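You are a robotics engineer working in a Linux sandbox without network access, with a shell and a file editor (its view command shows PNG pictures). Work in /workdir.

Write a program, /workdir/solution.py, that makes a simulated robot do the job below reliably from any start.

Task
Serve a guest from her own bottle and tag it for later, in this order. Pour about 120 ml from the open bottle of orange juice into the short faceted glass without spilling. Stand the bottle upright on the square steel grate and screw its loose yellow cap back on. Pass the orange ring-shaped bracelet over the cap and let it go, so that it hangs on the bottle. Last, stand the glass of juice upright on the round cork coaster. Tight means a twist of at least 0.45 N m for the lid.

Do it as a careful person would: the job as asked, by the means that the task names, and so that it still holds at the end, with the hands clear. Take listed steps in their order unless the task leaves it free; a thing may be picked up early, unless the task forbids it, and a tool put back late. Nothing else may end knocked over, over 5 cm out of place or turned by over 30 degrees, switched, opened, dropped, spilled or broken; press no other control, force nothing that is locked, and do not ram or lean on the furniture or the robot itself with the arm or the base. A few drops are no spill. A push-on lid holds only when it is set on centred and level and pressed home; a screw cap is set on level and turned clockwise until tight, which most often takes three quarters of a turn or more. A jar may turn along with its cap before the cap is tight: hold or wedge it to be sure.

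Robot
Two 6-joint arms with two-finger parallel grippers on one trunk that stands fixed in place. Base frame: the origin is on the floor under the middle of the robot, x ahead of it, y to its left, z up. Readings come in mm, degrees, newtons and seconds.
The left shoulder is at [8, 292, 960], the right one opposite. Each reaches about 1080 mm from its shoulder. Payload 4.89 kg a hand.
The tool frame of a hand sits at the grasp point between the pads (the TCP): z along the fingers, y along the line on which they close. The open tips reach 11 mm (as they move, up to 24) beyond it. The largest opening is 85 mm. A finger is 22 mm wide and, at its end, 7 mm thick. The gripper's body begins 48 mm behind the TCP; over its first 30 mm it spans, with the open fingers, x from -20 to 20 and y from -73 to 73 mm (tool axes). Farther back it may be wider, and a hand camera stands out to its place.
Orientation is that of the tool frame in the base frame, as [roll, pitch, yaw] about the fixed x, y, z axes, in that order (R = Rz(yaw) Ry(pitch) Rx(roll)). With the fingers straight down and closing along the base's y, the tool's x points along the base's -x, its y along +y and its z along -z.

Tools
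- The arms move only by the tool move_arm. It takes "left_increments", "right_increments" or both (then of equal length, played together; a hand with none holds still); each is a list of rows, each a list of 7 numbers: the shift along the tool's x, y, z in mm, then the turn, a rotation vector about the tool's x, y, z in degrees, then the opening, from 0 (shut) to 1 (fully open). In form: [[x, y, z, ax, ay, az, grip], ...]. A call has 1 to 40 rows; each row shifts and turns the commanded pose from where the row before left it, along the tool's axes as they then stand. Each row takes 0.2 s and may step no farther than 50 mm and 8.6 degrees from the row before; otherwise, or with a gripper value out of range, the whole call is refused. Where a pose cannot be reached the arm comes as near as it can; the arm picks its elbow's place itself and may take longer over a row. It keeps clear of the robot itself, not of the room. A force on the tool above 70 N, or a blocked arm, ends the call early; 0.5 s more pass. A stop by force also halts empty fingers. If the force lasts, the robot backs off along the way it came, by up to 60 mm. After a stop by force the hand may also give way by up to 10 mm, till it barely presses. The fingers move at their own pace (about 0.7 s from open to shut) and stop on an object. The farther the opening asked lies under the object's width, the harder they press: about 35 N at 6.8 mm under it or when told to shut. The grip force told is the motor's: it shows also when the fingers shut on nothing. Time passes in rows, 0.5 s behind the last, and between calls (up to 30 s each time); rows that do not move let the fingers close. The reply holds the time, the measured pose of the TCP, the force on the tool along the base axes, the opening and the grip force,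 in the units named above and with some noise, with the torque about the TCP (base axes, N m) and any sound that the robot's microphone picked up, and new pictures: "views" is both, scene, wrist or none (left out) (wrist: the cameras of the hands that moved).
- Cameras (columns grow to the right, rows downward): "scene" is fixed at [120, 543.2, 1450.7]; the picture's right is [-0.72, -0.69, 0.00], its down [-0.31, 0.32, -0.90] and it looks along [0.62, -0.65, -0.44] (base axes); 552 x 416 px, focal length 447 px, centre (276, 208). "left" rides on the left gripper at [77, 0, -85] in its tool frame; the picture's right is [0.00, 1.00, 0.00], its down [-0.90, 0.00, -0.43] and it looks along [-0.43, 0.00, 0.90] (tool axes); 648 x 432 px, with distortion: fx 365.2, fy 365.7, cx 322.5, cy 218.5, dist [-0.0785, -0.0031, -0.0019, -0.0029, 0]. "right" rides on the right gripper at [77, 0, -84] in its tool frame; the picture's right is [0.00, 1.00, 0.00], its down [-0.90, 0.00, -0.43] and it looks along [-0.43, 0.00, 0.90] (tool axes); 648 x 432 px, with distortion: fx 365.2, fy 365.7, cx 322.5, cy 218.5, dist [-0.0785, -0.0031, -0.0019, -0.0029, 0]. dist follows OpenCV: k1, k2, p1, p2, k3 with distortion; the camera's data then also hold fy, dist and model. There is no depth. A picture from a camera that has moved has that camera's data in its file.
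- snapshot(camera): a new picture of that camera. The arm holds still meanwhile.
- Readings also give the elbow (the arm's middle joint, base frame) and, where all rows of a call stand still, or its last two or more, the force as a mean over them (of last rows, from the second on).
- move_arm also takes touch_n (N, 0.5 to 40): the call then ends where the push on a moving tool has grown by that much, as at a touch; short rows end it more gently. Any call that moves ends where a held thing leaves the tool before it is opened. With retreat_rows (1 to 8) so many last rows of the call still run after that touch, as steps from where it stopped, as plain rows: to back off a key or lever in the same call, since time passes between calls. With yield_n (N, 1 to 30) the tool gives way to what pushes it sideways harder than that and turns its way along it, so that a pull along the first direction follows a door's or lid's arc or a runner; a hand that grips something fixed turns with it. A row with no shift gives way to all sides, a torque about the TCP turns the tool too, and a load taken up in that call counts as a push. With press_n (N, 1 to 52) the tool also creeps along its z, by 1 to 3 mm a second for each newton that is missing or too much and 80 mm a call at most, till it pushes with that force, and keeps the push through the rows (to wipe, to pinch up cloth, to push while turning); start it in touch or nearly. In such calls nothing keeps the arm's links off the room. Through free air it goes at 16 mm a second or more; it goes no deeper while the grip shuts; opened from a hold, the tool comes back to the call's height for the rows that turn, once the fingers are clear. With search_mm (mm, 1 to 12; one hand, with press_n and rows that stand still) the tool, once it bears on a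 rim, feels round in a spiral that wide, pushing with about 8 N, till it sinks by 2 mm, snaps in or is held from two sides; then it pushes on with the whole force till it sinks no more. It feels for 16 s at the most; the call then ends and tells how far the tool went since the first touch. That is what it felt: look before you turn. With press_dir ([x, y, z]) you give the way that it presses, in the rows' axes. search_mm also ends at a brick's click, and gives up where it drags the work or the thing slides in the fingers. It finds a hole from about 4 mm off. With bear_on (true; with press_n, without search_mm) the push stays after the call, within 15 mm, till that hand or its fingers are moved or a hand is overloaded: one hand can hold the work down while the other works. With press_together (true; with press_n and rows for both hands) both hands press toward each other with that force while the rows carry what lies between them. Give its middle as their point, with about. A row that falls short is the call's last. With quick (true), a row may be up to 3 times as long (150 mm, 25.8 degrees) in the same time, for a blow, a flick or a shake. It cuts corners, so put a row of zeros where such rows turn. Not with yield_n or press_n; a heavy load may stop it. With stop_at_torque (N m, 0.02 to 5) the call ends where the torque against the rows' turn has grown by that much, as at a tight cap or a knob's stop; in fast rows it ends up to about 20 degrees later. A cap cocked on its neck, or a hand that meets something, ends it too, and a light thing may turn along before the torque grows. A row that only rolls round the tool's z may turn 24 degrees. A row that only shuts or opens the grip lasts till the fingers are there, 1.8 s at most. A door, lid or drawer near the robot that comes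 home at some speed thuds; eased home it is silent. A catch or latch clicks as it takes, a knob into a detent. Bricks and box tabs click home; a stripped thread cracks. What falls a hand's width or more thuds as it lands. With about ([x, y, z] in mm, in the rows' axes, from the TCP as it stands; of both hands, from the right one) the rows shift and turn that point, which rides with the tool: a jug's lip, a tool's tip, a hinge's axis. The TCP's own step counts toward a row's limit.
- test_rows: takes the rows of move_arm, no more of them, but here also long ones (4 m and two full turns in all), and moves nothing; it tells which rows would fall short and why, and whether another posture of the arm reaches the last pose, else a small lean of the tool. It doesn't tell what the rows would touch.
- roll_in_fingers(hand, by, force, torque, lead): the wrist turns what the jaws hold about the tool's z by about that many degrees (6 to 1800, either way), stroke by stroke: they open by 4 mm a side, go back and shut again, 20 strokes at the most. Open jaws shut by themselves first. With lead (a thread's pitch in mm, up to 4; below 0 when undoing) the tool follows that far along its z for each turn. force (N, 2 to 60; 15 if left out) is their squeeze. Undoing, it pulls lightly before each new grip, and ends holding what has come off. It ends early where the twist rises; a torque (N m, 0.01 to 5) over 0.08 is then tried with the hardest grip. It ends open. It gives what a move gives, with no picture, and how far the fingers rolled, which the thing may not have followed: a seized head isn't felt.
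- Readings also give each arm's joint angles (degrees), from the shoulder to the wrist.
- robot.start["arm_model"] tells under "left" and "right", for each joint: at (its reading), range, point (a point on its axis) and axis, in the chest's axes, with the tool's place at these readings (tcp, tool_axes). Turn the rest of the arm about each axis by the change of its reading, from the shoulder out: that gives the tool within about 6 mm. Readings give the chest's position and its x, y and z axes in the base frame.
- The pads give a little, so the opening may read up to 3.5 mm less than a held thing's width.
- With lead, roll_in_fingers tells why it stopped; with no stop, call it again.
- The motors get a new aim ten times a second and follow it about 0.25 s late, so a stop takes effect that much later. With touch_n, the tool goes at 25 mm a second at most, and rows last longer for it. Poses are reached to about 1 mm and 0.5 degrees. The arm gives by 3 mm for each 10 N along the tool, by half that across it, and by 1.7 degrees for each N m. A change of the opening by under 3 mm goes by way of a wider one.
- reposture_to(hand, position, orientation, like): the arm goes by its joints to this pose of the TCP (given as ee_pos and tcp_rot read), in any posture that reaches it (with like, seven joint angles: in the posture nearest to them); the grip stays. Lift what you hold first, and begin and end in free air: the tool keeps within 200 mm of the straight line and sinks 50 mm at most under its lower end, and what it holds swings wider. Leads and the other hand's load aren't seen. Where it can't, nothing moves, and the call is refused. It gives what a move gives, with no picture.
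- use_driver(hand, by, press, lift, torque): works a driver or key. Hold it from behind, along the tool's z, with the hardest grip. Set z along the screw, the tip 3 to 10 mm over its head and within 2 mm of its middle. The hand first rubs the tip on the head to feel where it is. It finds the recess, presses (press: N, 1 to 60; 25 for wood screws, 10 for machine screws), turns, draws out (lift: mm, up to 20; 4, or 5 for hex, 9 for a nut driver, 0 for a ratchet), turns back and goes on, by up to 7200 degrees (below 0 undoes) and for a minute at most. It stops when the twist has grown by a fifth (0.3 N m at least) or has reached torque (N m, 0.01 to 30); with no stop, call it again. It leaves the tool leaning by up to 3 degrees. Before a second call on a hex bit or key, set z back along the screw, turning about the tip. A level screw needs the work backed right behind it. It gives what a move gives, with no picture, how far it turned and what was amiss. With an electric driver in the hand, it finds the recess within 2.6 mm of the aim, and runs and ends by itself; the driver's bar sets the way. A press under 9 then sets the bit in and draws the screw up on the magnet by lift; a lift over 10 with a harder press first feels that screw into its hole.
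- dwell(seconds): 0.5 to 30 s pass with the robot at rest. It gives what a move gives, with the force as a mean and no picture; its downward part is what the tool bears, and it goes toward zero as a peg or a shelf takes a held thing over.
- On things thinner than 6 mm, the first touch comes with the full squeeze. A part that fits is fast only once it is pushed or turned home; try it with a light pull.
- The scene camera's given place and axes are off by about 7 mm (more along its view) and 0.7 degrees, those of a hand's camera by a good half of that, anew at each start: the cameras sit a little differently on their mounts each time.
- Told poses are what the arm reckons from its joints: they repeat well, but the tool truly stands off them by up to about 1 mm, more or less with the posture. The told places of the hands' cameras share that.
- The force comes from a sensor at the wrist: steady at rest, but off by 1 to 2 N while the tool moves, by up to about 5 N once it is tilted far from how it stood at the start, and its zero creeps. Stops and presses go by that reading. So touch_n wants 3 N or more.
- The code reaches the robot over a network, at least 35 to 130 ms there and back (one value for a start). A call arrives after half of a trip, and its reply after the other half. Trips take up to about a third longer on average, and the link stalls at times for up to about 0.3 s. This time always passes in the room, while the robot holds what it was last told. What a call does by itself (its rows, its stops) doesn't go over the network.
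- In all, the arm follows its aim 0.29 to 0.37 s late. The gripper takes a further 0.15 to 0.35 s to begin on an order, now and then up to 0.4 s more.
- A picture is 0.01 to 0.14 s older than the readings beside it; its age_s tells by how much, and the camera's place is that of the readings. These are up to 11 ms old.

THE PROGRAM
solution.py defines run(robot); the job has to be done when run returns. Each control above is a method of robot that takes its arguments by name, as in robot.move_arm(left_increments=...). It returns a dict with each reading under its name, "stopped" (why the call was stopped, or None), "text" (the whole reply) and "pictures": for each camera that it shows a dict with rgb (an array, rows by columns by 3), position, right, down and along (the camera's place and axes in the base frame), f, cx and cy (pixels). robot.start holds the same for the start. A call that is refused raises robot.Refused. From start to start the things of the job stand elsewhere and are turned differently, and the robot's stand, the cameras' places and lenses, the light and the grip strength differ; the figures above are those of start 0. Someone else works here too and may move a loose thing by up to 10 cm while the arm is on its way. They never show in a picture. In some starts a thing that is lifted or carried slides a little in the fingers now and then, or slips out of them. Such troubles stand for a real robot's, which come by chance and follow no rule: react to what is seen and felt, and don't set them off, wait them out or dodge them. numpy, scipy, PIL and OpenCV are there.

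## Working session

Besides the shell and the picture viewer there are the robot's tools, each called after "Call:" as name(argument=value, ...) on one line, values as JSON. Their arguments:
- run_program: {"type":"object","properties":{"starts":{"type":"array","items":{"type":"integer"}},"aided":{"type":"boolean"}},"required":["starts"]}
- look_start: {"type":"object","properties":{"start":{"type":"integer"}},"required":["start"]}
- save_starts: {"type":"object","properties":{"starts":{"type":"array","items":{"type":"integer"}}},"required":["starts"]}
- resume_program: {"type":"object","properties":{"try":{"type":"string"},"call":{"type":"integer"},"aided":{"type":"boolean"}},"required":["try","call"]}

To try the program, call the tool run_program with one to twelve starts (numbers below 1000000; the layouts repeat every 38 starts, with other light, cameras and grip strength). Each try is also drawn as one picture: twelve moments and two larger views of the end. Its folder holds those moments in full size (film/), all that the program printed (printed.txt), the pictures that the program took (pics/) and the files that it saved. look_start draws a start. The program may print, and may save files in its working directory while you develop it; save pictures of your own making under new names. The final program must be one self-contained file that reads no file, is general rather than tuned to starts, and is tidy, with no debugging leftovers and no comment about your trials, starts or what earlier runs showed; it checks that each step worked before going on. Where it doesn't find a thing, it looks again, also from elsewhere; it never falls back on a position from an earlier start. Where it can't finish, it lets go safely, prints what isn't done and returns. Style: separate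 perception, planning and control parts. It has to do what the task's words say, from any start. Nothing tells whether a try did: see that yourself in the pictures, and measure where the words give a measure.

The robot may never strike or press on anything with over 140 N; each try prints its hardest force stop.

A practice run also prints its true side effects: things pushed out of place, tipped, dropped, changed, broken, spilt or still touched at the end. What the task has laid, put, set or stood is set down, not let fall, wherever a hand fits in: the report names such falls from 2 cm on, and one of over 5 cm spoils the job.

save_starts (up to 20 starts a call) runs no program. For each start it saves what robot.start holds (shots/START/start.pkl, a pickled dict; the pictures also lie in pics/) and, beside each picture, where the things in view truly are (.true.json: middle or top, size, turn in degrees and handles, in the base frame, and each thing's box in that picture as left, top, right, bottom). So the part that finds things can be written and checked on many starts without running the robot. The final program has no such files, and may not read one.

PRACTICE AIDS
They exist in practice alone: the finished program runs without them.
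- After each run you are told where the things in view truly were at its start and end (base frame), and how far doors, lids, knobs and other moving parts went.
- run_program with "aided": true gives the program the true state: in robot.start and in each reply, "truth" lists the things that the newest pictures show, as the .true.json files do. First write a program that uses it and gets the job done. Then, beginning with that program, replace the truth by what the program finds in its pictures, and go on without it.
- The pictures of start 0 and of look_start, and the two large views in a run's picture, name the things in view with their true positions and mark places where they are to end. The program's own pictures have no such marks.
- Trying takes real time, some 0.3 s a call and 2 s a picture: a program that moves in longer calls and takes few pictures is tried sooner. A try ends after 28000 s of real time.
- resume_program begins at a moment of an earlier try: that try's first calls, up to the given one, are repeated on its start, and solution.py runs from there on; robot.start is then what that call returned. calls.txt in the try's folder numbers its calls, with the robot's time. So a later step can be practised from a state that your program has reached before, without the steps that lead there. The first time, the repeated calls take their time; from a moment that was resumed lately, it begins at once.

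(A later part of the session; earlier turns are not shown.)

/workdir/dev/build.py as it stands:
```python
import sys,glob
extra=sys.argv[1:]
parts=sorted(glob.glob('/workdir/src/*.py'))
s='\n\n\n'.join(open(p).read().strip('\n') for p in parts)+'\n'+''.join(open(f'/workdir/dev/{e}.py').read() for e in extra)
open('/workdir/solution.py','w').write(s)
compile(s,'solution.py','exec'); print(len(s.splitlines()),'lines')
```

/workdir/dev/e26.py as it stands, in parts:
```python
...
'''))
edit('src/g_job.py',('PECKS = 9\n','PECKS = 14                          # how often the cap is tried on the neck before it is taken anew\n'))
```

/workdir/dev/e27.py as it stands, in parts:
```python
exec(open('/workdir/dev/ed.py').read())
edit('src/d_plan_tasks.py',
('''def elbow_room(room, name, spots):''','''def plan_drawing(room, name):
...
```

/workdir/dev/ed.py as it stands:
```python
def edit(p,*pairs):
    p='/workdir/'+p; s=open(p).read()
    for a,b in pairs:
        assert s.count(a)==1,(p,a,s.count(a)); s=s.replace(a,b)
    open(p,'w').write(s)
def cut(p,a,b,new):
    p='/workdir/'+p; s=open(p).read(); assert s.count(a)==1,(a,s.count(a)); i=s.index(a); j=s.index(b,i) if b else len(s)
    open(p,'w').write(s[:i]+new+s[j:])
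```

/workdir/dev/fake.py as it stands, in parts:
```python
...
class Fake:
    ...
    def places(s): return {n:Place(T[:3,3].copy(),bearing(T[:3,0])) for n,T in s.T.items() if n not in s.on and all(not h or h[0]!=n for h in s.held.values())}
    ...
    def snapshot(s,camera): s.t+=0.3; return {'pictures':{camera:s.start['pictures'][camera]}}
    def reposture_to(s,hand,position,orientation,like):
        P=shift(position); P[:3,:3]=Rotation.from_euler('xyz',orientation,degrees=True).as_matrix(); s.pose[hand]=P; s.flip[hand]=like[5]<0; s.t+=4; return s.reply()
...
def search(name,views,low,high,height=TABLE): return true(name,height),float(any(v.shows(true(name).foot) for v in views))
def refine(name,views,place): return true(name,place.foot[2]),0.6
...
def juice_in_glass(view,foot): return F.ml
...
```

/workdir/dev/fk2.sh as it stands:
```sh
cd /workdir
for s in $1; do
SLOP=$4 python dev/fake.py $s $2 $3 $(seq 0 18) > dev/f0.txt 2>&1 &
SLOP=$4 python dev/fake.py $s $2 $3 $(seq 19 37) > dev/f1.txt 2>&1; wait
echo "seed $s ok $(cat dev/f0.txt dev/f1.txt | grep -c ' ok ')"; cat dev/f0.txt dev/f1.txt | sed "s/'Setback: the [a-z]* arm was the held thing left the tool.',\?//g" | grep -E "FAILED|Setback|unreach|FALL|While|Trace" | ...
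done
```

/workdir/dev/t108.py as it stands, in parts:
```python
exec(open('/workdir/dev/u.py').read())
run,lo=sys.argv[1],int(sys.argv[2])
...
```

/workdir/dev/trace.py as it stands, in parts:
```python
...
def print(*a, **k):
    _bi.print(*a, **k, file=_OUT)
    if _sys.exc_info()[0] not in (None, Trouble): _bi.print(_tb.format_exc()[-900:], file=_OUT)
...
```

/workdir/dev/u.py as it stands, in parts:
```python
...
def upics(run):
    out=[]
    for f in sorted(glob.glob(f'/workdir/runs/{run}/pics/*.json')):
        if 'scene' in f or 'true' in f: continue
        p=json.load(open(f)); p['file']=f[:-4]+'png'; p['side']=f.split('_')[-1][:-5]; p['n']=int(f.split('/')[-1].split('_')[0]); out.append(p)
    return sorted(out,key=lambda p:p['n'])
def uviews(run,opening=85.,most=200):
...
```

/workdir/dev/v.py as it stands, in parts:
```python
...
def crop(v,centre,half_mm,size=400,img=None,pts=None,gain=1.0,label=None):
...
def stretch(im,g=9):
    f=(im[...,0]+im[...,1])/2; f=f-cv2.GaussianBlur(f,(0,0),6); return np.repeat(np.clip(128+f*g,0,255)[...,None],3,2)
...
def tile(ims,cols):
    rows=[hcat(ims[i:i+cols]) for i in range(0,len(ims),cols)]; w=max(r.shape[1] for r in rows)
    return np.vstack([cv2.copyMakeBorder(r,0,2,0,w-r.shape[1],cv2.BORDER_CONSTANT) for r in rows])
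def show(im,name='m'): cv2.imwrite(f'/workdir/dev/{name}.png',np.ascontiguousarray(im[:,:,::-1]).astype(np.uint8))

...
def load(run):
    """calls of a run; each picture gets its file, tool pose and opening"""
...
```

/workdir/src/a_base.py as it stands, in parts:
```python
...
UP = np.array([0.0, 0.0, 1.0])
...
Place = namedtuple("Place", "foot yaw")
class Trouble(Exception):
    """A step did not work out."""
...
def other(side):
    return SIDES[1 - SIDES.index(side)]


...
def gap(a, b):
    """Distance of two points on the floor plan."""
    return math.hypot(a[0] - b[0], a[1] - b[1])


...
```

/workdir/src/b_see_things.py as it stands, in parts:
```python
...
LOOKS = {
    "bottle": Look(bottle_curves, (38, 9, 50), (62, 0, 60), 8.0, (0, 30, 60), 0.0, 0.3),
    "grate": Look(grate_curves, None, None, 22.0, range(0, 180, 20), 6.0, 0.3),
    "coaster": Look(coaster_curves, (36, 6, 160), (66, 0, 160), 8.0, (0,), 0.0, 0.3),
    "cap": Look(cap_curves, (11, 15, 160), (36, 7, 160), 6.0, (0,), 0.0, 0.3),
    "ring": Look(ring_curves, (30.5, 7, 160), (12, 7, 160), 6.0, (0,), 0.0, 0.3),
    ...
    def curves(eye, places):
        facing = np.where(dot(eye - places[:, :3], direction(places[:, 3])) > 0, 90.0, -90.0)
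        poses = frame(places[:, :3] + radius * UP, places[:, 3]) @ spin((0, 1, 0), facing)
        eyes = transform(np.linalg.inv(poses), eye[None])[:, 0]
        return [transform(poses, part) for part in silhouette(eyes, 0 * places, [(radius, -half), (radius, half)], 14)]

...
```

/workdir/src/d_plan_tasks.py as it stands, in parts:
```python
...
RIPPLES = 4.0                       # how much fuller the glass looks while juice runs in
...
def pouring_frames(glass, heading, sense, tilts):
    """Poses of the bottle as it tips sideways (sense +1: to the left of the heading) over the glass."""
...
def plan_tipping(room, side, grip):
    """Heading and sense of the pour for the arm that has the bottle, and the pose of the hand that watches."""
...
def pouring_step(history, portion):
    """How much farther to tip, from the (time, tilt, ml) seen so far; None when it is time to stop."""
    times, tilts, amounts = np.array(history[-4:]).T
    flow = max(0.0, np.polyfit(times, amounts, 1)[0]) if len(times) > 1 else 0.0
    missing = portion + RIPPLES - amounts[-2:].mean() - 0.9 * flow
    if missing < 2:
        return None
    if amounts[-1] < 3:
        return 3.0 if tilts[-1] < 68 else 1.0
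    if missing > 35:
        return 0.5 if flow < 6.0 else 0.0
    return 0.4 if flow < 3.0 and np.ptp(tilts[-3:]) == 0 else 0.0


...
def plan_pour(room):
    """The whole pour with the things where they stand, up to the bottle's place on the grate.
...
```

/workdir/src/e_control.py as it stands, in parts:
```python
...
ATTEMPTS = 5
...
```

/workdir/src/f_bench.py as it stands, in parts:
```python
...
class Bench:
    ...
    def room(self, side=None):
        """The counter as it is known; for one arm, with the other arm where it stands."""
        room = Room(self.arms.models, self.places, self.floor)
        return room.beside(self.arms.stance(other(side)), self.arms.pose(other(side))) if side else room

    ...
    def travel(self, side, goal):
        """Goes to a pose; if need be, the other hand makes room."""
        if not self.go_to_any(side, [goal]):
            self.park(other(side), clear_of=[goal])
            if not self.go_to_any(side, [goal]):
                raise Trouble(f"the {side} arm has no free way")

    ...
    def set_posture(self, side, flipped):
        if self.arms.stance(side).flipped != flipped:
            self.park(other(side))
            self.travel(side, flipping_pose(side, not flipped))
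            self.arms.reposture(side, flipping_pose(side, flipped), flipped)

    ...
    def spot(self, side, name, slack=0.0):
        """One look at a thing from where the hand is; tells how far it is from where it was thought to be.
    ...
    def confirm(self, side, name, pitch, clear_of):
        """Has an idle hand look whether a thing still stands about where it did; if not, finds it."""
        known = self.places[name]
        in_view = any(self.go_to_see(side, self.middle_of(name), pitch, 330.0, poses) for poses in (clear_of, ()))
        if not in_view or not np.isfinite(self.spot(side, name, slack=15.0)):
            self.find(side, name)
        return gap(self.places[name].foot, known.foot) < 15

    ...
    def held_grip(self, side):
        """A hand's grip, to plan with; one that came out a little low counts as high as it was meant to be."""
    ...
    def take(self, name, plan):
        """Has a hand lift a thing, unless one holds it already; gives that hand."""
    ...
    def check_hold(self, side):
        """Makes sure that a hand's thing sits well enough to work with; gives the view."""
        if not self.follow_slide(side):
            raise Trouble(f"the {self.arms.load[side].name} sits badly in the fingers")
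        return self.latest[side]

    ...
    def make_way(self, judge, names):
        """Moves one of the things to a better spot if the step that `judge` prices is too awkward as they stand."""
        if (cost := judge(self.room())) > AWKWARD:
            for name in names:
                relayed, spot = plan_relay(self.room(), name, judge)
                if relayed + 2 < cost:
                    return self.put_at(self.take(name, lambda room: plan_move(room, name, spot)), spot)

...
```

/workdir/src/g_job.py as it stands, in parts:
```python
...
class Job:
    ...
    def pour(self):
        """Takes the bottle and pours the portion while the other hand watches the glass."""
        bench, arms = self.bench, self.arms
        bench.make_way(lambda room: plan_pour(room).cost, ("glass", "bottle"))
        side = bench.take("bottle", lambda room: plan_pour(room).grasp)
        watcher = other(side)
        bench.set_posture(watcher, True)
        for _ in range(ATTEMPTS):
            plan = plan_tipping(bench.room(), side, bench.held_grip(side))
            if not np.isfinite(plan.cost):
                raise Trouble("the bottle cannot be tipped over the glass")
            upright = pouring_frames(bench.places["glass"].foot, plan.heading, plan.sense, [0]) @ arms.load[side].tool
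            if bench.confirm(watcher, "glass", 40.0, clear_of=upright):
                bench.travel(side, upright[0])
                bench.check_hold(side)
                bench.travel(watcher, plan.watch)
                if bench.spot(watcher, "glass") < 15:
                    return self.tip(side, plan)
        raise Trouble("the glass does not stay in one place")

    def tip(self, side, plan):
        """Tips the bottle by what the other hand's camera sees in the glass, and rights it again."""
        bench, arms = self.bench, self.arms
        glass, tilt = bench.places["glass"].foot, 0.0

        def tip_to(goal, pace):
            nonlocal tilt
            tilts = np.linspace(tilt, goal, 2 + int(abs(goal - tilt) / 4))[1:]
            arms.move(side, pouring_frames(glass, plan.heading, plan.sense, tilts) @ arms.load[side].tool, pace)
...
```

```bash
cd /workdir; cat > dev/t112.py <<'E'
exec(open('/workdir/dev/u.py').read())
run,lo,hi=sys.argv[1],int(sys.argv[2]),int(sys.argv[3])
ims=[]
for p in upics(run)[lo:hi]:
    im=cv2.imread(p['file'])[:,:,::-1].copy(); im=cv2.resize(im,(324,216),interpolation=cv2.INTER_AREA); cv2.putText(im,'%d %s %s'%(p['n'],p['side'][0],np.round(p['position']).astype(int)),(3,14),0,0.5,(255,255,0)); ims.append(im)
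show(tile(ims,6))
E
python dev/t112.py 032_start2057 10 46
```

```text
(no output)
```

View /workdir/dev/m.png

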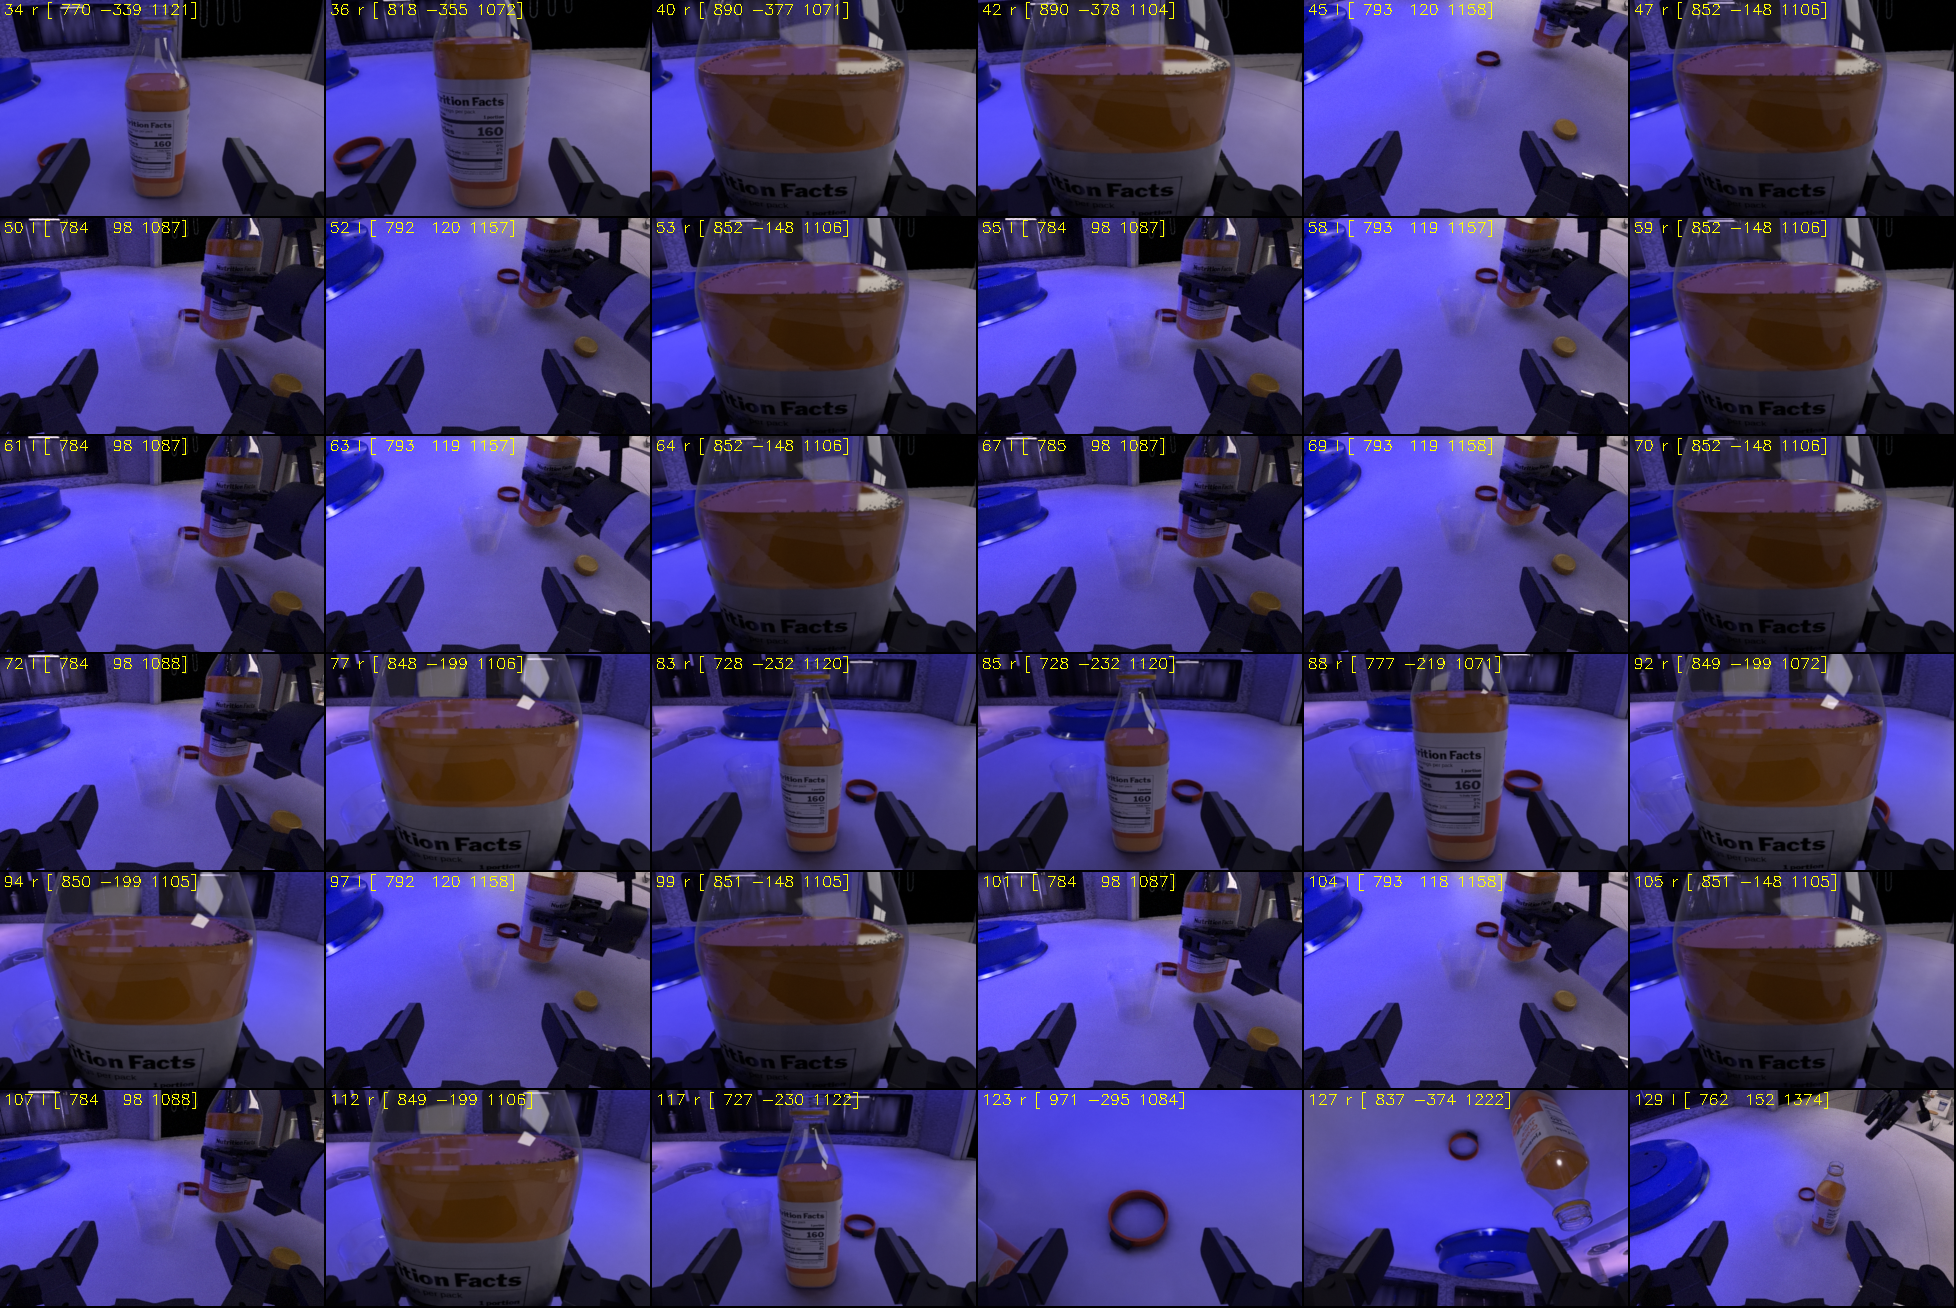

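```bash
cd /workdir; cat > dev/t113.py <<'E'
exec(open('/workdir/dev/u.py').read())
warnings.simplefilter('ignore')
V=uviews('032_start2057',most=75)
G=Place(np.array([971,-57,900.]),0.); L=LOOKS['glass']; ims=[]
for v in V:
    if v.side=='left' and 44<v.n<175 or v.n in (123,127):
        st=refine(L,[v],G); mv=search(L,[v],G.foot[:2]-125,G.foot[:2]+125)
        print(v.n,v.side,v.eye.round(),'stay',st[0].foot[:2].round(1),'%.2f'%st[1],'moved',mv[0].foot[:2].round(1),'%.2f'%mv[1],flush=True)
        if v.n in (45,50,101,107,129): ims.append(crop(v,G.foot+45*UP,130,380,img=stretch(v.rgb),pts=np.hstack(L.curves(v.eye,np.r_[mv[0].foot,0][None])),label=v.n))
show(tile(ims,5))
E
python dev/t113.py
```

```text
45 left [ 784.  125. 1160.] stay [974.9 -57.5] 0.34 moved [974.9 -57.5] 0.34
50 left [ 774.  102. 1086.] stay [973.2 -56.4] 0.17 moved [ 905.4 -163.6] 0.22
52 left [ 782.  125. 1159.] stay [974.5 -57. ] 0.30 moved [974.9 -57.4] 0.30
55 left [ 774.  102. 1086.] stay [974.9 -57.6] 0.17 moved [ 847.6 -101.4] 0.23
58 left [ 784.  124. 1159.] stay [974.4 -57. ] 0.32 moved [974.4 -57. ] 0.32
61 left [ 774.  102. 1085.] stay [973.6 -56.3] 0.18 moved [ 904.5 -161.6] 0.22
63 left [ 783.  124. 1159.] stay [974.2 -57.7] 0.31 moved [974.1 -57.8] 0.32
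67 left [ 775.  102. 1085.] stay [972.9 -56.2] 0.19 moved [ 849.  -101.8] 0.24
69 left [ 783.  124. 1159.] stay [974.2 -57.6] 0.32 moved [974.2 -57.4] 0.32
72 left [ 774.  102. 1086.] stay [974.2 -56.7] 0.18 moved [ 904.  -163.6] 0.24
97 left [ 783.  125. 1160.] stay [975. -58.] 0.34 moved [975.1 -58.1] 0.34
101 left [ 774.  102. 1085.] stay [980.2 -57.1] 0.14 moved [ 848.2 -100.2] 0.20
104 left [ 783.  123. 1160.] stay [974.7 -57.3] 0.33 moved [974.6 -57.1] 0.33
107 left [ 774.  102. 1086.] stay [975.2 -56.8] 0.18 moved [ 907.1 -170.4] 0.21
123 right [ 975. -296. 1077.] stay [936.4 -91.6] 0.00 moved [1028.1 -183. ] 0.11
127 right [ 842. -368. 1219.] stay [996.5 -40.1] 0.14 moved [ 972.7 -123.3] 0.25
129 left [ 752.  157. 1376.] stay [976.5 -56. ] 0.50 moved [976.4 -55.8] 0.50
162 left [ 692.  183. 1158.] stay [976.9 -49.9] 0.08 moved [884.8   1.6] 0.33
167 left [ 684.  161. 1086.] stay [987.9 -51.3] 0.07 moved [892.5   0.2] 0.23
169 left [ 684.  161. 1086.] stay [976.4 -47.3] 0.06 moved [890.5   1.6] 0.23
172 left [ 684.  161. 1086.] stay [959.7 -40.3] 0.10 moved [890.5   0.9] 0.25
174 left [ 684.  161. 1086.] stay [961.8 -40.6] 0.07 moved [883.7   1.5] 0.22
```

View /workdir/dev/m.png

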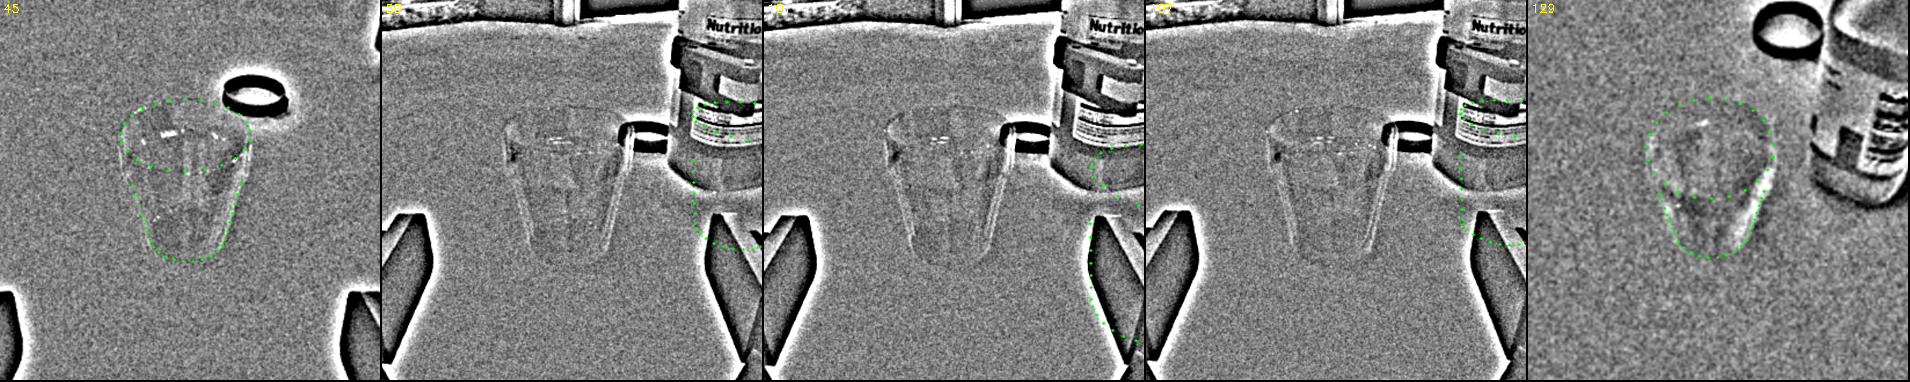

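```bash
cd /workdir; cat > dev/e28.py <<'E'
exec(open('/workdir/dev/ed.py').read())
cut('src/g_job.py','''        """Takes the bottle and pours the portion''','''    def tip(self, side, plan):''','''        """Takes the bottle and pours the portion while the other hand watches the glass.

        If the watching hand does not make out the empty glass from its low post, a steeper look decides.
        """
        bench, arms = self.bench, self.arms
        bench.make_way(lambda room: plan_pour(room).cost, ("glass", "bottle"))
        side = bench.take("bottle", lambda room: plan_pour(room).grasp)
        watcher, doubted = other(side), False
        bench.set_posture(watcher, True)
        for _ in range(ATTEMPTS):
            glass, plan = bench.places["glass"], plan_tipping(bench.room(), side, bench.held_grip(side))
            if not np.isfinite(plan.cost):
                raise Trouble("the bottle cannot be tipped over the glass")
            upright = pouring_frames(glass.foot, plan.heading, plan.sense, [0]) @ arms.load[side].tool
            if not bench.confirm(watcher, "glass", 40.0, clear_of=upright):
                doubted = False
                continue
            bench.travel(side, upright[0])
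            bench.check_hold(side)
            bench.travel(watcher, plan.watch)
            if doubted or bench.spot(watcher, "glass") < 15:
                return self.tip(side, plan)
            bench.places["glass"], doubted = glass, True
        raise Trouble("the glass does not stay in one place")

''')
E
python dev/e28.py; cat > dev/t114.py <<'E'
exec(open('/workdir/dev/u.py').read())
warnings.simplefilter('ignore')
ims=[]
for run,T in (('032_start2058',(926,239)),('032_start2062',(563,254))):
    V=uviews(run,most=80); T=np.r_[T,900.]
    W=[v for v in V[10:] if abs(v.tool[2,3]-1010)<6 and abs(v.tool[2,2])<0.05]
    from collections import Counter
    key=Counter(tuple(v.tool[:3,3].round(-1)) for v in W).most_common(1)[0][0]; W=[v for v in W if np.linalg.norm(v.tool[:3,3]-key)<12]
    c=W[0].tool[:3,3]+185*W[0].tool[:3,2]; p=search(LOOKS['glass'],[W[0]],c[:2]-45,c[:2]+45)[0]; print(run,p.foot,gap(p.foot,W[0].tool[:3,3]))
    print(['%d:%.0f'%(v.n,juice_in_glass(v,p.foot)) for v in W])
    ims+=[crop(v,p.foot+60*UP,80,310,label='%.0f'%juice_in_glass(v,p.foot)) for v in W[-6:]]
show(tile(ims,6))
E
python dev/t114.py; sed -n 45,100p runs/032_start2058/calls.txt | tr '\n' ';'
```

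```text
032_start2058 [926.288 240.078 900.   ] 160.53012612715258
['50:0', '53:0', '56:0', '58:0', '60:0', '63:0', '66:0', '68:0', '70:0', '73:6', '76:21', '78:30', '80:33', '82:40', '86:44', '88:47', '90:59', '92:67', '96:77', '98:80', '100:87', '102:94', '105:100', '108:108', '110:112', '112:114', '115:115', '117:118', '120:121', '122:121', '125:122', '127:133', '131:133']
032_start2062 [566.89  257.266 900.   ] 166.16606053412602
['47:0', '50:0', '53:0', '55:0', '57:0', '59:0', '63:0', '65:0', '67:0', '69:6', '72:26', '75:33', '77:36', '79:38', '82:39', '84:46', '87:55', '89:65', '92:77', '94:80', '96:84', '99:81', '102:94', '104:97', '106:103', '108:104', '112:106', '114:109', '116:115', '118:115', '121:117', '123:123', '126:129', '129:129']
45 86.2 s snapshot;46 88.1 s move_arm;47 88.2 s snapshot;48 89.3 s move_arm;49 89.4 s snapshot;50 90.4 s move_arm;51 90.5 s snapshot;52 90.7 s snapshot;53 91.7 s move_arm;54 91.9 s snapshot;55 93.2 s move_arm;56 93.3 s snapshot;57 94.4 s move_arm;58 94.5 s snapshot;59 95.5 s move_arm;60 95.6 s snapshot;61 95.8 s snapshot;62 96.8 s move_arm;63 96.9 s snapshot;64 97.9 s move_arm;65 98.0 s snapshot;66 99.1 s move_arm;67 99.2 s snapshot;68 100.2 s move_arm;69 100.4 s snapshot;70 100.5 s snapshot;71 101.5 s move_arm;72 101.7 s snapshot;73 102.7 s move_arm;74 102.8 s snapshot;75 103.8 s move_arm;76 104.1 s snapshot;77 105.1 s move_arm;78 105.3 s snapshot;79 105.5 s snapshot;80 106.6 s move_arm;81 106.7 s snapshot;82 107.8 s move_arm;83 107.9 s snapshot;84 109.0 s move_arm;85 109.1 s snapshot;86 110.1 s move_arm;87 110.2 s snapshot;88 110.4 s snapshot;89 111.4 s move_arm;90 111.5 s snapshot;91 112.6 s move_arm;92 112.7 s snapshot;93 113.7 s move_arm;94 113.8 s snapshot;95 114.9 s move_arm;96 115.0 s snapshot;97 115.2 s snapshot;98 116.2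 s move_arm;99 116.3 s snapshot;100 117.4 s move_arm;
```

View /workdir/dev/m.png

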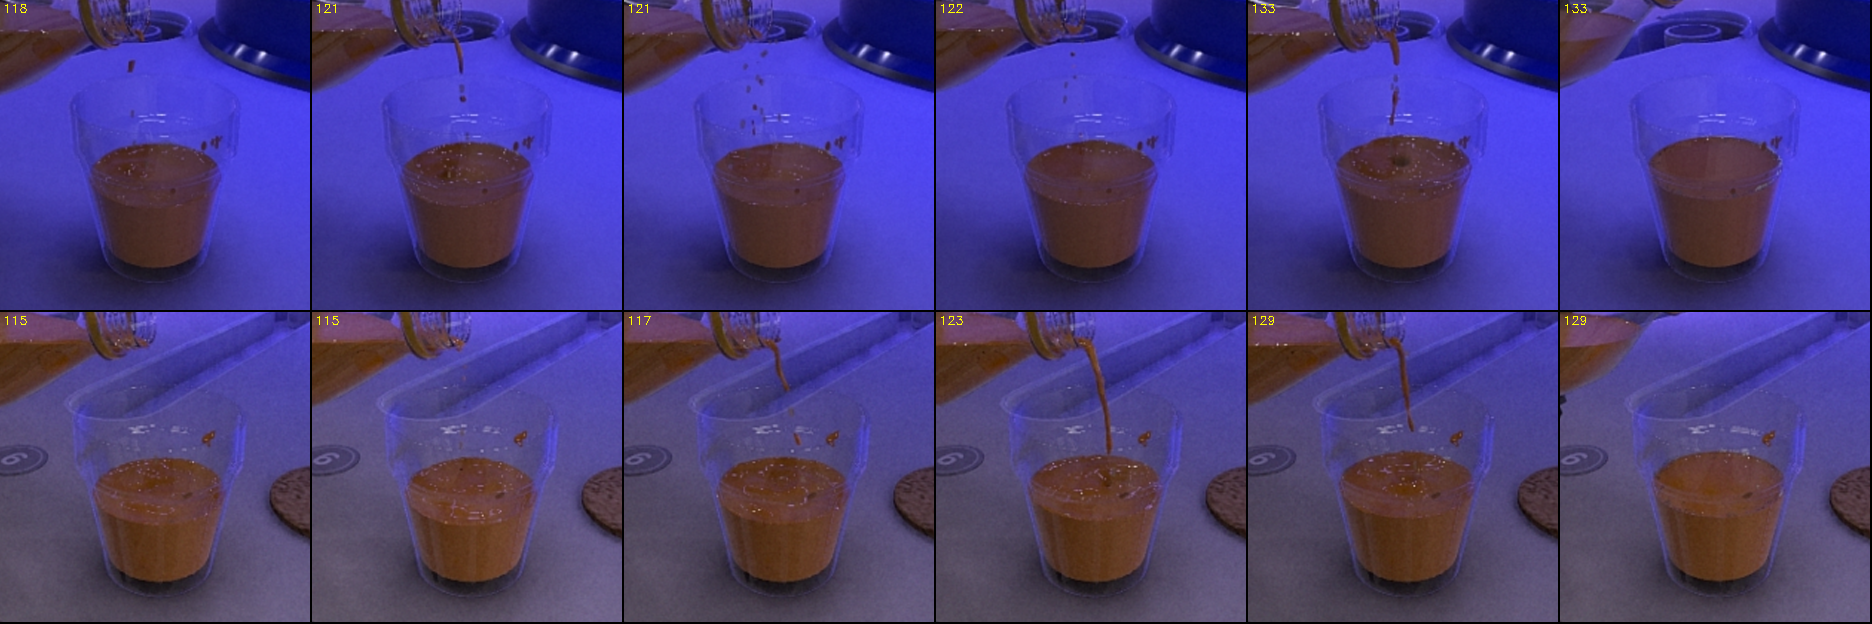

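```bash
cd /workdir; cat > dev/e29.py <<'E'
exec(open('/workdir/dev/ed.py').read())
edit('src/d_plan_tasks.py',('portion + RIPPLES - amounts[-2:].mean()','portion + RIPPLES * min(1.0, flow / 3.0) - amounts[-2:].mean()'))
E
python dev/e29.py; python dev/build.py && python dev/lint.py; cp solution.py dev/final_v6.py; (bash dev/fk2.sh "13" 1 1 1.3 > dev/fk_out.txt 2>&1 &)
```

```text
2445 lines
unused ['__init__', 'run']
local unused grate_curves {'eye'}
undefined set()
```

Call:
run_program(starts=[2056,2057])

```text
start 2056: the program ran to its end; ended at 361 s after 235 calls; force stops 0; side effects: none; picture: runs/033_start2056/film.png
truly, at the start (base frame, mm): orange juice bottle middle [1000.0, -346.0, 1016.0], turned -162.0 degrees; faceted glass middle [1044.0, 177.0, 945.0], turned -145.0 degrees; drip tray grate middle [777.0, -63.0, 907.0], turned 93.0 degrees; guest bracelet middle [644.0, -258.0, 907.0], turned -107.0 degrees; coaster middle [635.0, 186.0, 903.0], turned 111.0 degrees
truly, at the end (base frame, mm): orange juice bottle middle [781.0, -66.0, 1030.0], turned -136.0 degrees; faceted glass middle [623.0, 188.0, 951.0], turned -153.0 degrees; drip tray grate middle [777.0, -63.0, 907.0], turned 93.0 degrees; guest bracelet middle [776.0, -70.0, 1102.0], turned -83.0 degrees; coaster middle [636.0, 186.0, 903.0], turned 111.0 degrees
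The glass holds about 121 ml.
The cap is tightened with 0.65 N m.

start 2057: the program ran to its end; ended at 348 s after 223 calls; force stops 0; side effects: none; picture: runs/033_start2057/film.png
truly, at the start (base frame, mm): orange juice bottle middle [970.0, -402.0, 1016.0], turned -17.0 degrees; faceted glass middle [971.0, -57.0, 945.0], turned -71.0 degrees; drip tray grate middle [654.0, -43.0, 907.0], turned 112.0 degrees; guest bracelet middle [1060.0, -245.0, 907.0], turned -93.0 degrees; coaster middle [681.0, 189.0, 903.0], turned 78.0 degrees
truly, at the end (base frame, mm): orange juice bottle middle [653.0, -38.0, 1030.0], turned 28.0 degrees; faceted glass middle [679.0, 186.0, 951.0], turned -82.0 degrees; drip tray grate middle [654.0, -43.0, 907.0], turned 112.0 degrees; guest bracelet middle [650.0, -40.0, 1101.0], turned -67.0 degrees; coaster middle [682.0, 190.0, 903.0], turned 78.0 degrees; lid middle [653.0, -38.0, 1143.0], turned 18.0 degrees
The glass holds about 124 ml.
The cap is tightened with 0.66 N m.
```

```bash
cd /workdir; cat dev/fk_out.txt; cat dev/resume.py | head -60; cat dev/mkresume.py; sed -n 20,45p runs/032_start2056/calls.txt | tr '\n' ';'; python dev/t112.py 033_start2056 8 26
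```

```text
seed 13 ok 38

def _un(x):
    if isinstance(x, dict): return np.array(x['_a']) if '_a' in x else {k: _un(v) for k, v in x.items()}
    return [_un(v) for v in x] if isinstance(x, list) else x
_S = _un({'start': {'arm_model': {'left': {'at': [14.03, -7.52, 0.0, 80.95, 73.43, 90.07, 14.03], 'range': [[-170.0, 170.0], [-95.0, 112.0], [0.0, 0.0], [2.0, 164.0], [-66.0, 273.0], [-170.0, 170.0], [-175.0, 175.0]], 'point': [[60.0, 420.0, 0.0], [26.5, 286.1, 0.0], [26.5, 286.1, 0.0], [4.4, 426.7, 421.3], [368.9, 335.6, 533.1], [338.1, 212.4, 533.1], [435.1, 188.3, 433.1]], 'axis': [[0.0, 0.0, -1.0], [0.2424, 0.9702, 0.0], [0.0, 0.0, 0.0], [0.2424, 0.9702, 0.0], [-0.2424, -0.9702, 0.0], [0.9702, -0.2424, -0.0001], [-0.0002, -0.0013, 1.0]], 'slides': [False, False, False, False, False, False, False], 'tcp': [435.2, 188.4, 291.0], 'tool_axes': [[-1.0, 0.0, -0.0002], [0.0, 1.0, 0.0013], [0.0002, 0.0013, -1.0]]}, 'right': {'at': [17.24, -13.14, 0.0, 70.01, 56.88, 89.94, 17.28], 'range': [[-170.0, 170.0], [-95.0, 112.0], [0.0, 0.0], [2.0, 164.0], [-66.0, 273.0], [-170.0, 170.0], [-175.0, 175.0]], 'point': [[60.0, -420.0, 0.0], [19.1, -288.2, 0.0], [19.1, -288.2, 0.0], [-34.4, -442.0, 413.9], [279.2, -344.7, 628.1], [241.5, -223.4, 628.1], [337.0, -193.6, 528.1]], 'axis': [[0.0, 0.0, 1.0], [-0.2964, 0.9551, 0.0], [0.0, 0.0, 0.0], [-0.2964, 0.9551, 0.0], [0.2964, -0.9551, 0.0], [-0.9551, -0.2964, -0.0003], [0.0, 0.001, -1.0]], 'slides': [False, False, False, False, False, False, False], 'tcp': [337.0, -193.5, 386.1], 'tool_axes': [[-1.0, 0.0007, 0.0], [0.0007, 1.0, 0.001], [0.0, 0.001, -1.0]]}}, 'chest position': [-0.1, 0.0, 959.9]}, 'state': {'call': 'note', 'what': 'state', 'step': 'set_cap_on', 'n': 128, 'places': {'grate': [{'_a': [595.52, 129.77, 900.0]}, 76.0], 'coaster':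 [{'_a': [775.08, 292.34, 900.0]}, 0.0], 'cap': [{'_a': [608.56, -98.77, 900.0]}, 0.0], 'ring': [{'_a': [536.7, -381.26, 900.0]}, 30.0], 'glass': [{'_a': [896.6300000000001, 119.03, 900.0]}, 0.0], 'bottle': [{'_a': [594.7177652960321, 131.03225594013813, 914.0]}, 44.70003737536235]}, 'mounts': {'left': {'_a': [[-0.0003790914988593244, -0.9024387138246036, -0.4308180869929107, 74.74310491153621], [0.9999990929379282, -0.000898915159050641, 0.0010030328299062638, 1.3477772086194664], [-0.0012924445661355681, -0.4308173159729452, 0.9024382360277693, -83.84062086496155], [0.0, 0.0, 0.0, 1.0]]}, 'right': {'_a': [[-0.003781809198545605, -0.9023915899428515, -0.43090035544148564, 76.47434738134334], [0.9999899576644885, -0.004448879949113925, 0.0005404048231949489, -0.5104858053295553], [-0.0024046807190053737, -0.43089398448761307, 0.9023993526388573, -92.36052374090465], [0.0, 0.0, 0.0, 1.0]]}}, 'juice': 124.01101169200669, 'load': {'left': None, 'right': None}, 'command': {'left': 85.0, 'right': 0.0}, 'achieved': ['surveyed', 'poured'], 'lost': ['cap'], 'shaken': True}})
def _binit(b, robot):
    s = _S['state']; robot.start = {**robot.start, **_S['start']}
    b.arms = Arms(robot); b.mounts = s['mounts']; b.places = {k: Place(*v) for k, v in s['places'].items()}
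    b.lost = set(s.get('lost', ())); b.floor = TABLE; b.juice = s['juice']; b.latest = {}
    b.arms.command = s['command']; b.arms.load = {k: v and Load(*v) for k, v in s['load'].items()}
    for k, v in _EXTRA.items(): setattr(b, k, v)
_EXTRA = {}
Bench.__init__ = _binit
_jinit = Job.__init__
def _jinit2(j, robot):
    _jinit(j, robot); j.achieved = set(_S['state']['achieved'])
    for _ in range(3 if _S['state'].get('shaken') else 0):
        try: j.bench.recover(); break
        except Trouble as t: print('Setback:', t)
Job.__init__ = _jinit2
"""python dev/mkresume.py RUN CALL : writes dev/resume.py, which restores the job's state noted at (or last before) that call"""
import sys,pickle,base64,numpy as np
run,call=sys.argv[1],int(sys.argv[2])
L=pickle.load(open(f'/workdir/runs/{run}/log.pkl','rb'))
st=[e for e in L if e.get('what')=='state' and e['n']<=call]
def plain(x):
    if isinstance(x,np.ndarray): return {'_a':x.tolist()}
    if isinstance(x,np.generic): return x.item()
    if isinstance(x,dict): return {k:plain(v) for k,v in x.items()}
    if isinstance(x,(list,tuple,set)): return [plain(v) for v in x]
    return x
s=st[-1] if st else {}
if len(sys.argv)>3: exec(open(sys.argv[3]).read())
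S=dict(start={k:L[0]['r'][k] for k in ('arm_model','chest position')},state=s)
open('/workdir/dev/resume.py','w').write('''
def _un(x):
    if isinstance(x, dict): return np.array(x['_a']) if '_a' in x else {k: _un(v) for k, v in x.items()}
    return [_un(v) for v in x] if isinstance(x, list) else x
_S = _un(%r)
def _binit(b, robot):
    s = _S['state']; robot.start = {**robot.start, **_S['start']}
    b.arms = Arms(robot); b.mounts = s['mounts']; b.places = {k: Place(*v) for k, v in s['places'].items()}
    b.lost = set(s.get('lost', ())); b.floor = TABLE; b.juice = s['juice']; b.latest = {}
    b.arms.command = s['command']; b.arms.load = {k: v and Load(*v) for k, v in s['load'].items()}
    for k, v in _EXTRA.items(): setattr(b, k, v)
_EXTRA = {}
Bench.__init__ = _binit
_jinit = Job.__init__
def _jinit2(j, robot):
    _jinit(j, robot); j.achieved = set(_S['state']['achieved'])
    for _ in range(3 if _S['state'].get('shaken') else 0):
        try: j.bench.recover(); break
        except Trouble as t: print('Setback:', t)
Job.__init__ = _jinit2
'''%plain(S))
print('state of call',s.get('n'),s.get('step'))
20 31.5 s reposture_to;21 33.1 s move_arm;22 33.2 s snapshot;23 35.3 s move_arm;24 46.5 s move_arm;25 46.6 s snapshot;26 49.4 s move_arm;27 50.6 s move_arm;28 50.8 s snapshot;29 54.5 s move_arm;30 57.1 s dwell;31 58.0 s move_arm;32 59.0 s move_arm;33 63.0 s dwell;34 63.9 s move_arm;35 64.8 s move_arm;36 68.9 s dwell;37 69.8 s move_arm;38 70.8 s move_arm;39 72.8 s move_arm;40 72.9 s snapshot;41 75.8 s move_arm;42 75.9 s snapshot;43 79.0 s move_arm;44 79.2 s snapshot;45 82.7 s move_arm;
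```

View /workdir/dev/m.png

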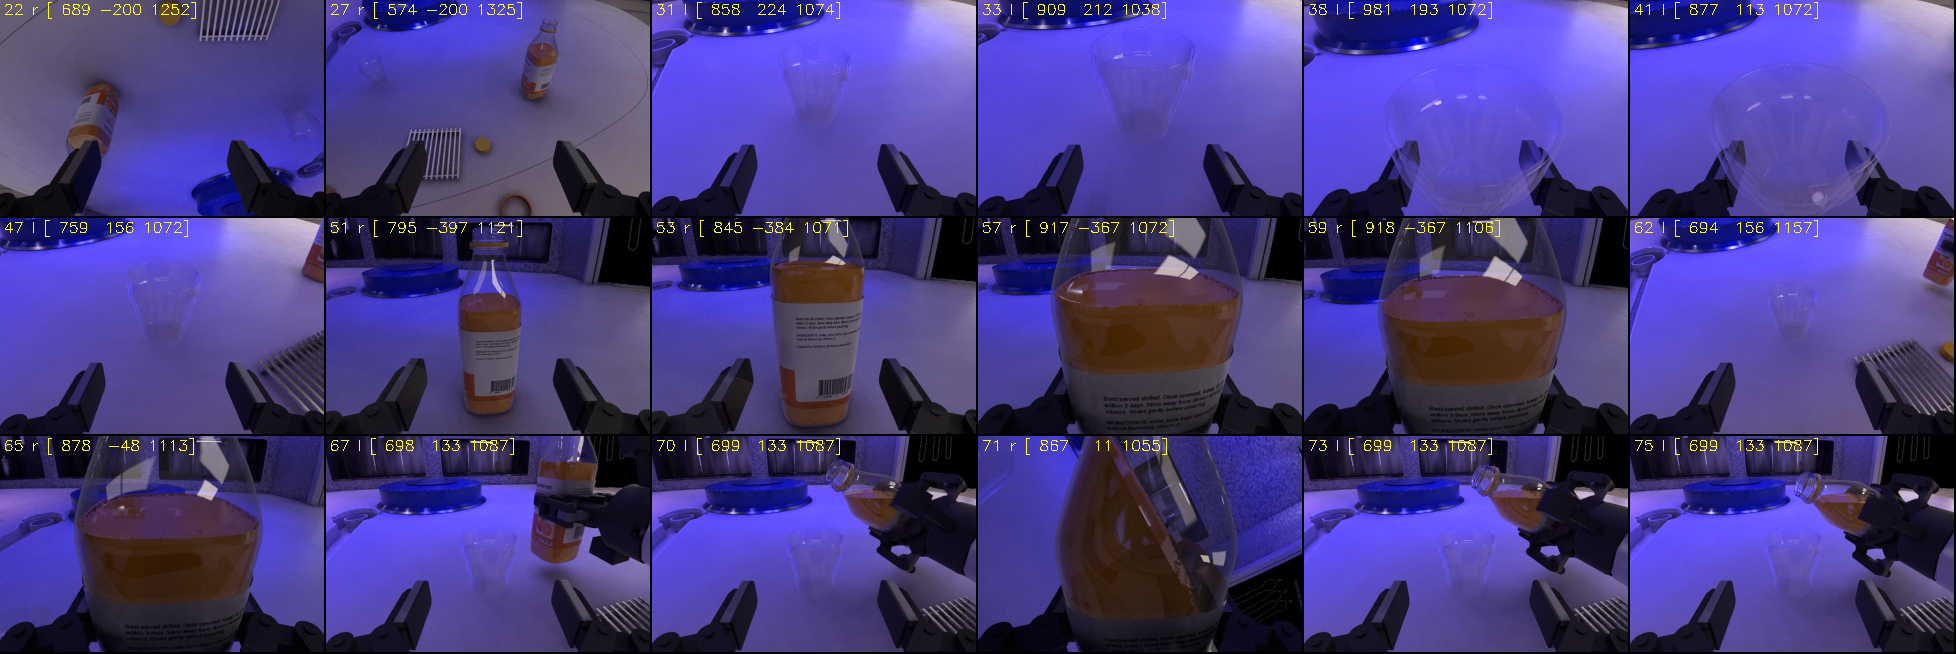

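```bash
cd /workdir && ls && ls dev | head -100 && cmp solution.py dev/final_v6.py && wc -l solution.py
```

```text
dev
pics
runs
shots
solution.py
src
start0
build.py
cal.pkl
cam0.py
ctl0.py
e1.py
e10.py
e11.py
e12.py
e13.py
e14.py
e15.py
e16.py
e17.py
e18.py
e19.py
e2.py
e20.py
e21.py
e22.py
e23.py
e24.py
e25.py
e26.py
e27.py
e28.py
e29.py
e3.py
e4.py
e5.py
e6.py
e7.py
e8.py
e9.py
ed.py
ends.py
f0.txt
f1.txt
f2.txt
f3.txt
fake.py
fake_extra.py
final_v1.py
final_v2.py
final_v3.py
final_v4.py
final_v5.py
final_v6.py
fk.sh
fk2.sh
fk_out.txt
holds.pkl
kin0.py
layouts.pkl
lint.py
m.png
mkresume.py
mont.py
o0.txt
o1.txt
p.py
pours.pkl
pours2.pkl
r0.png
resume.py
s0.png
s1.png
s2.png
s3.png
served.pkl
served_u.pkl
sheet.py
spy.py
src_bak_a
src_bak_b
src_bak_c
src_bak_d
src_bak_e
src_bak_f
st.py
t1.py
t10.py
t100.py
t101.py
t102.py
t103.py
t104.py
t105.py
t106.py
t107.py
t108.py
t11.py
t110.py
t111.py
t112.py
t113.py
t114.py
t12.py
t13.py
t14.py
t15.py
2445 solution.py
```

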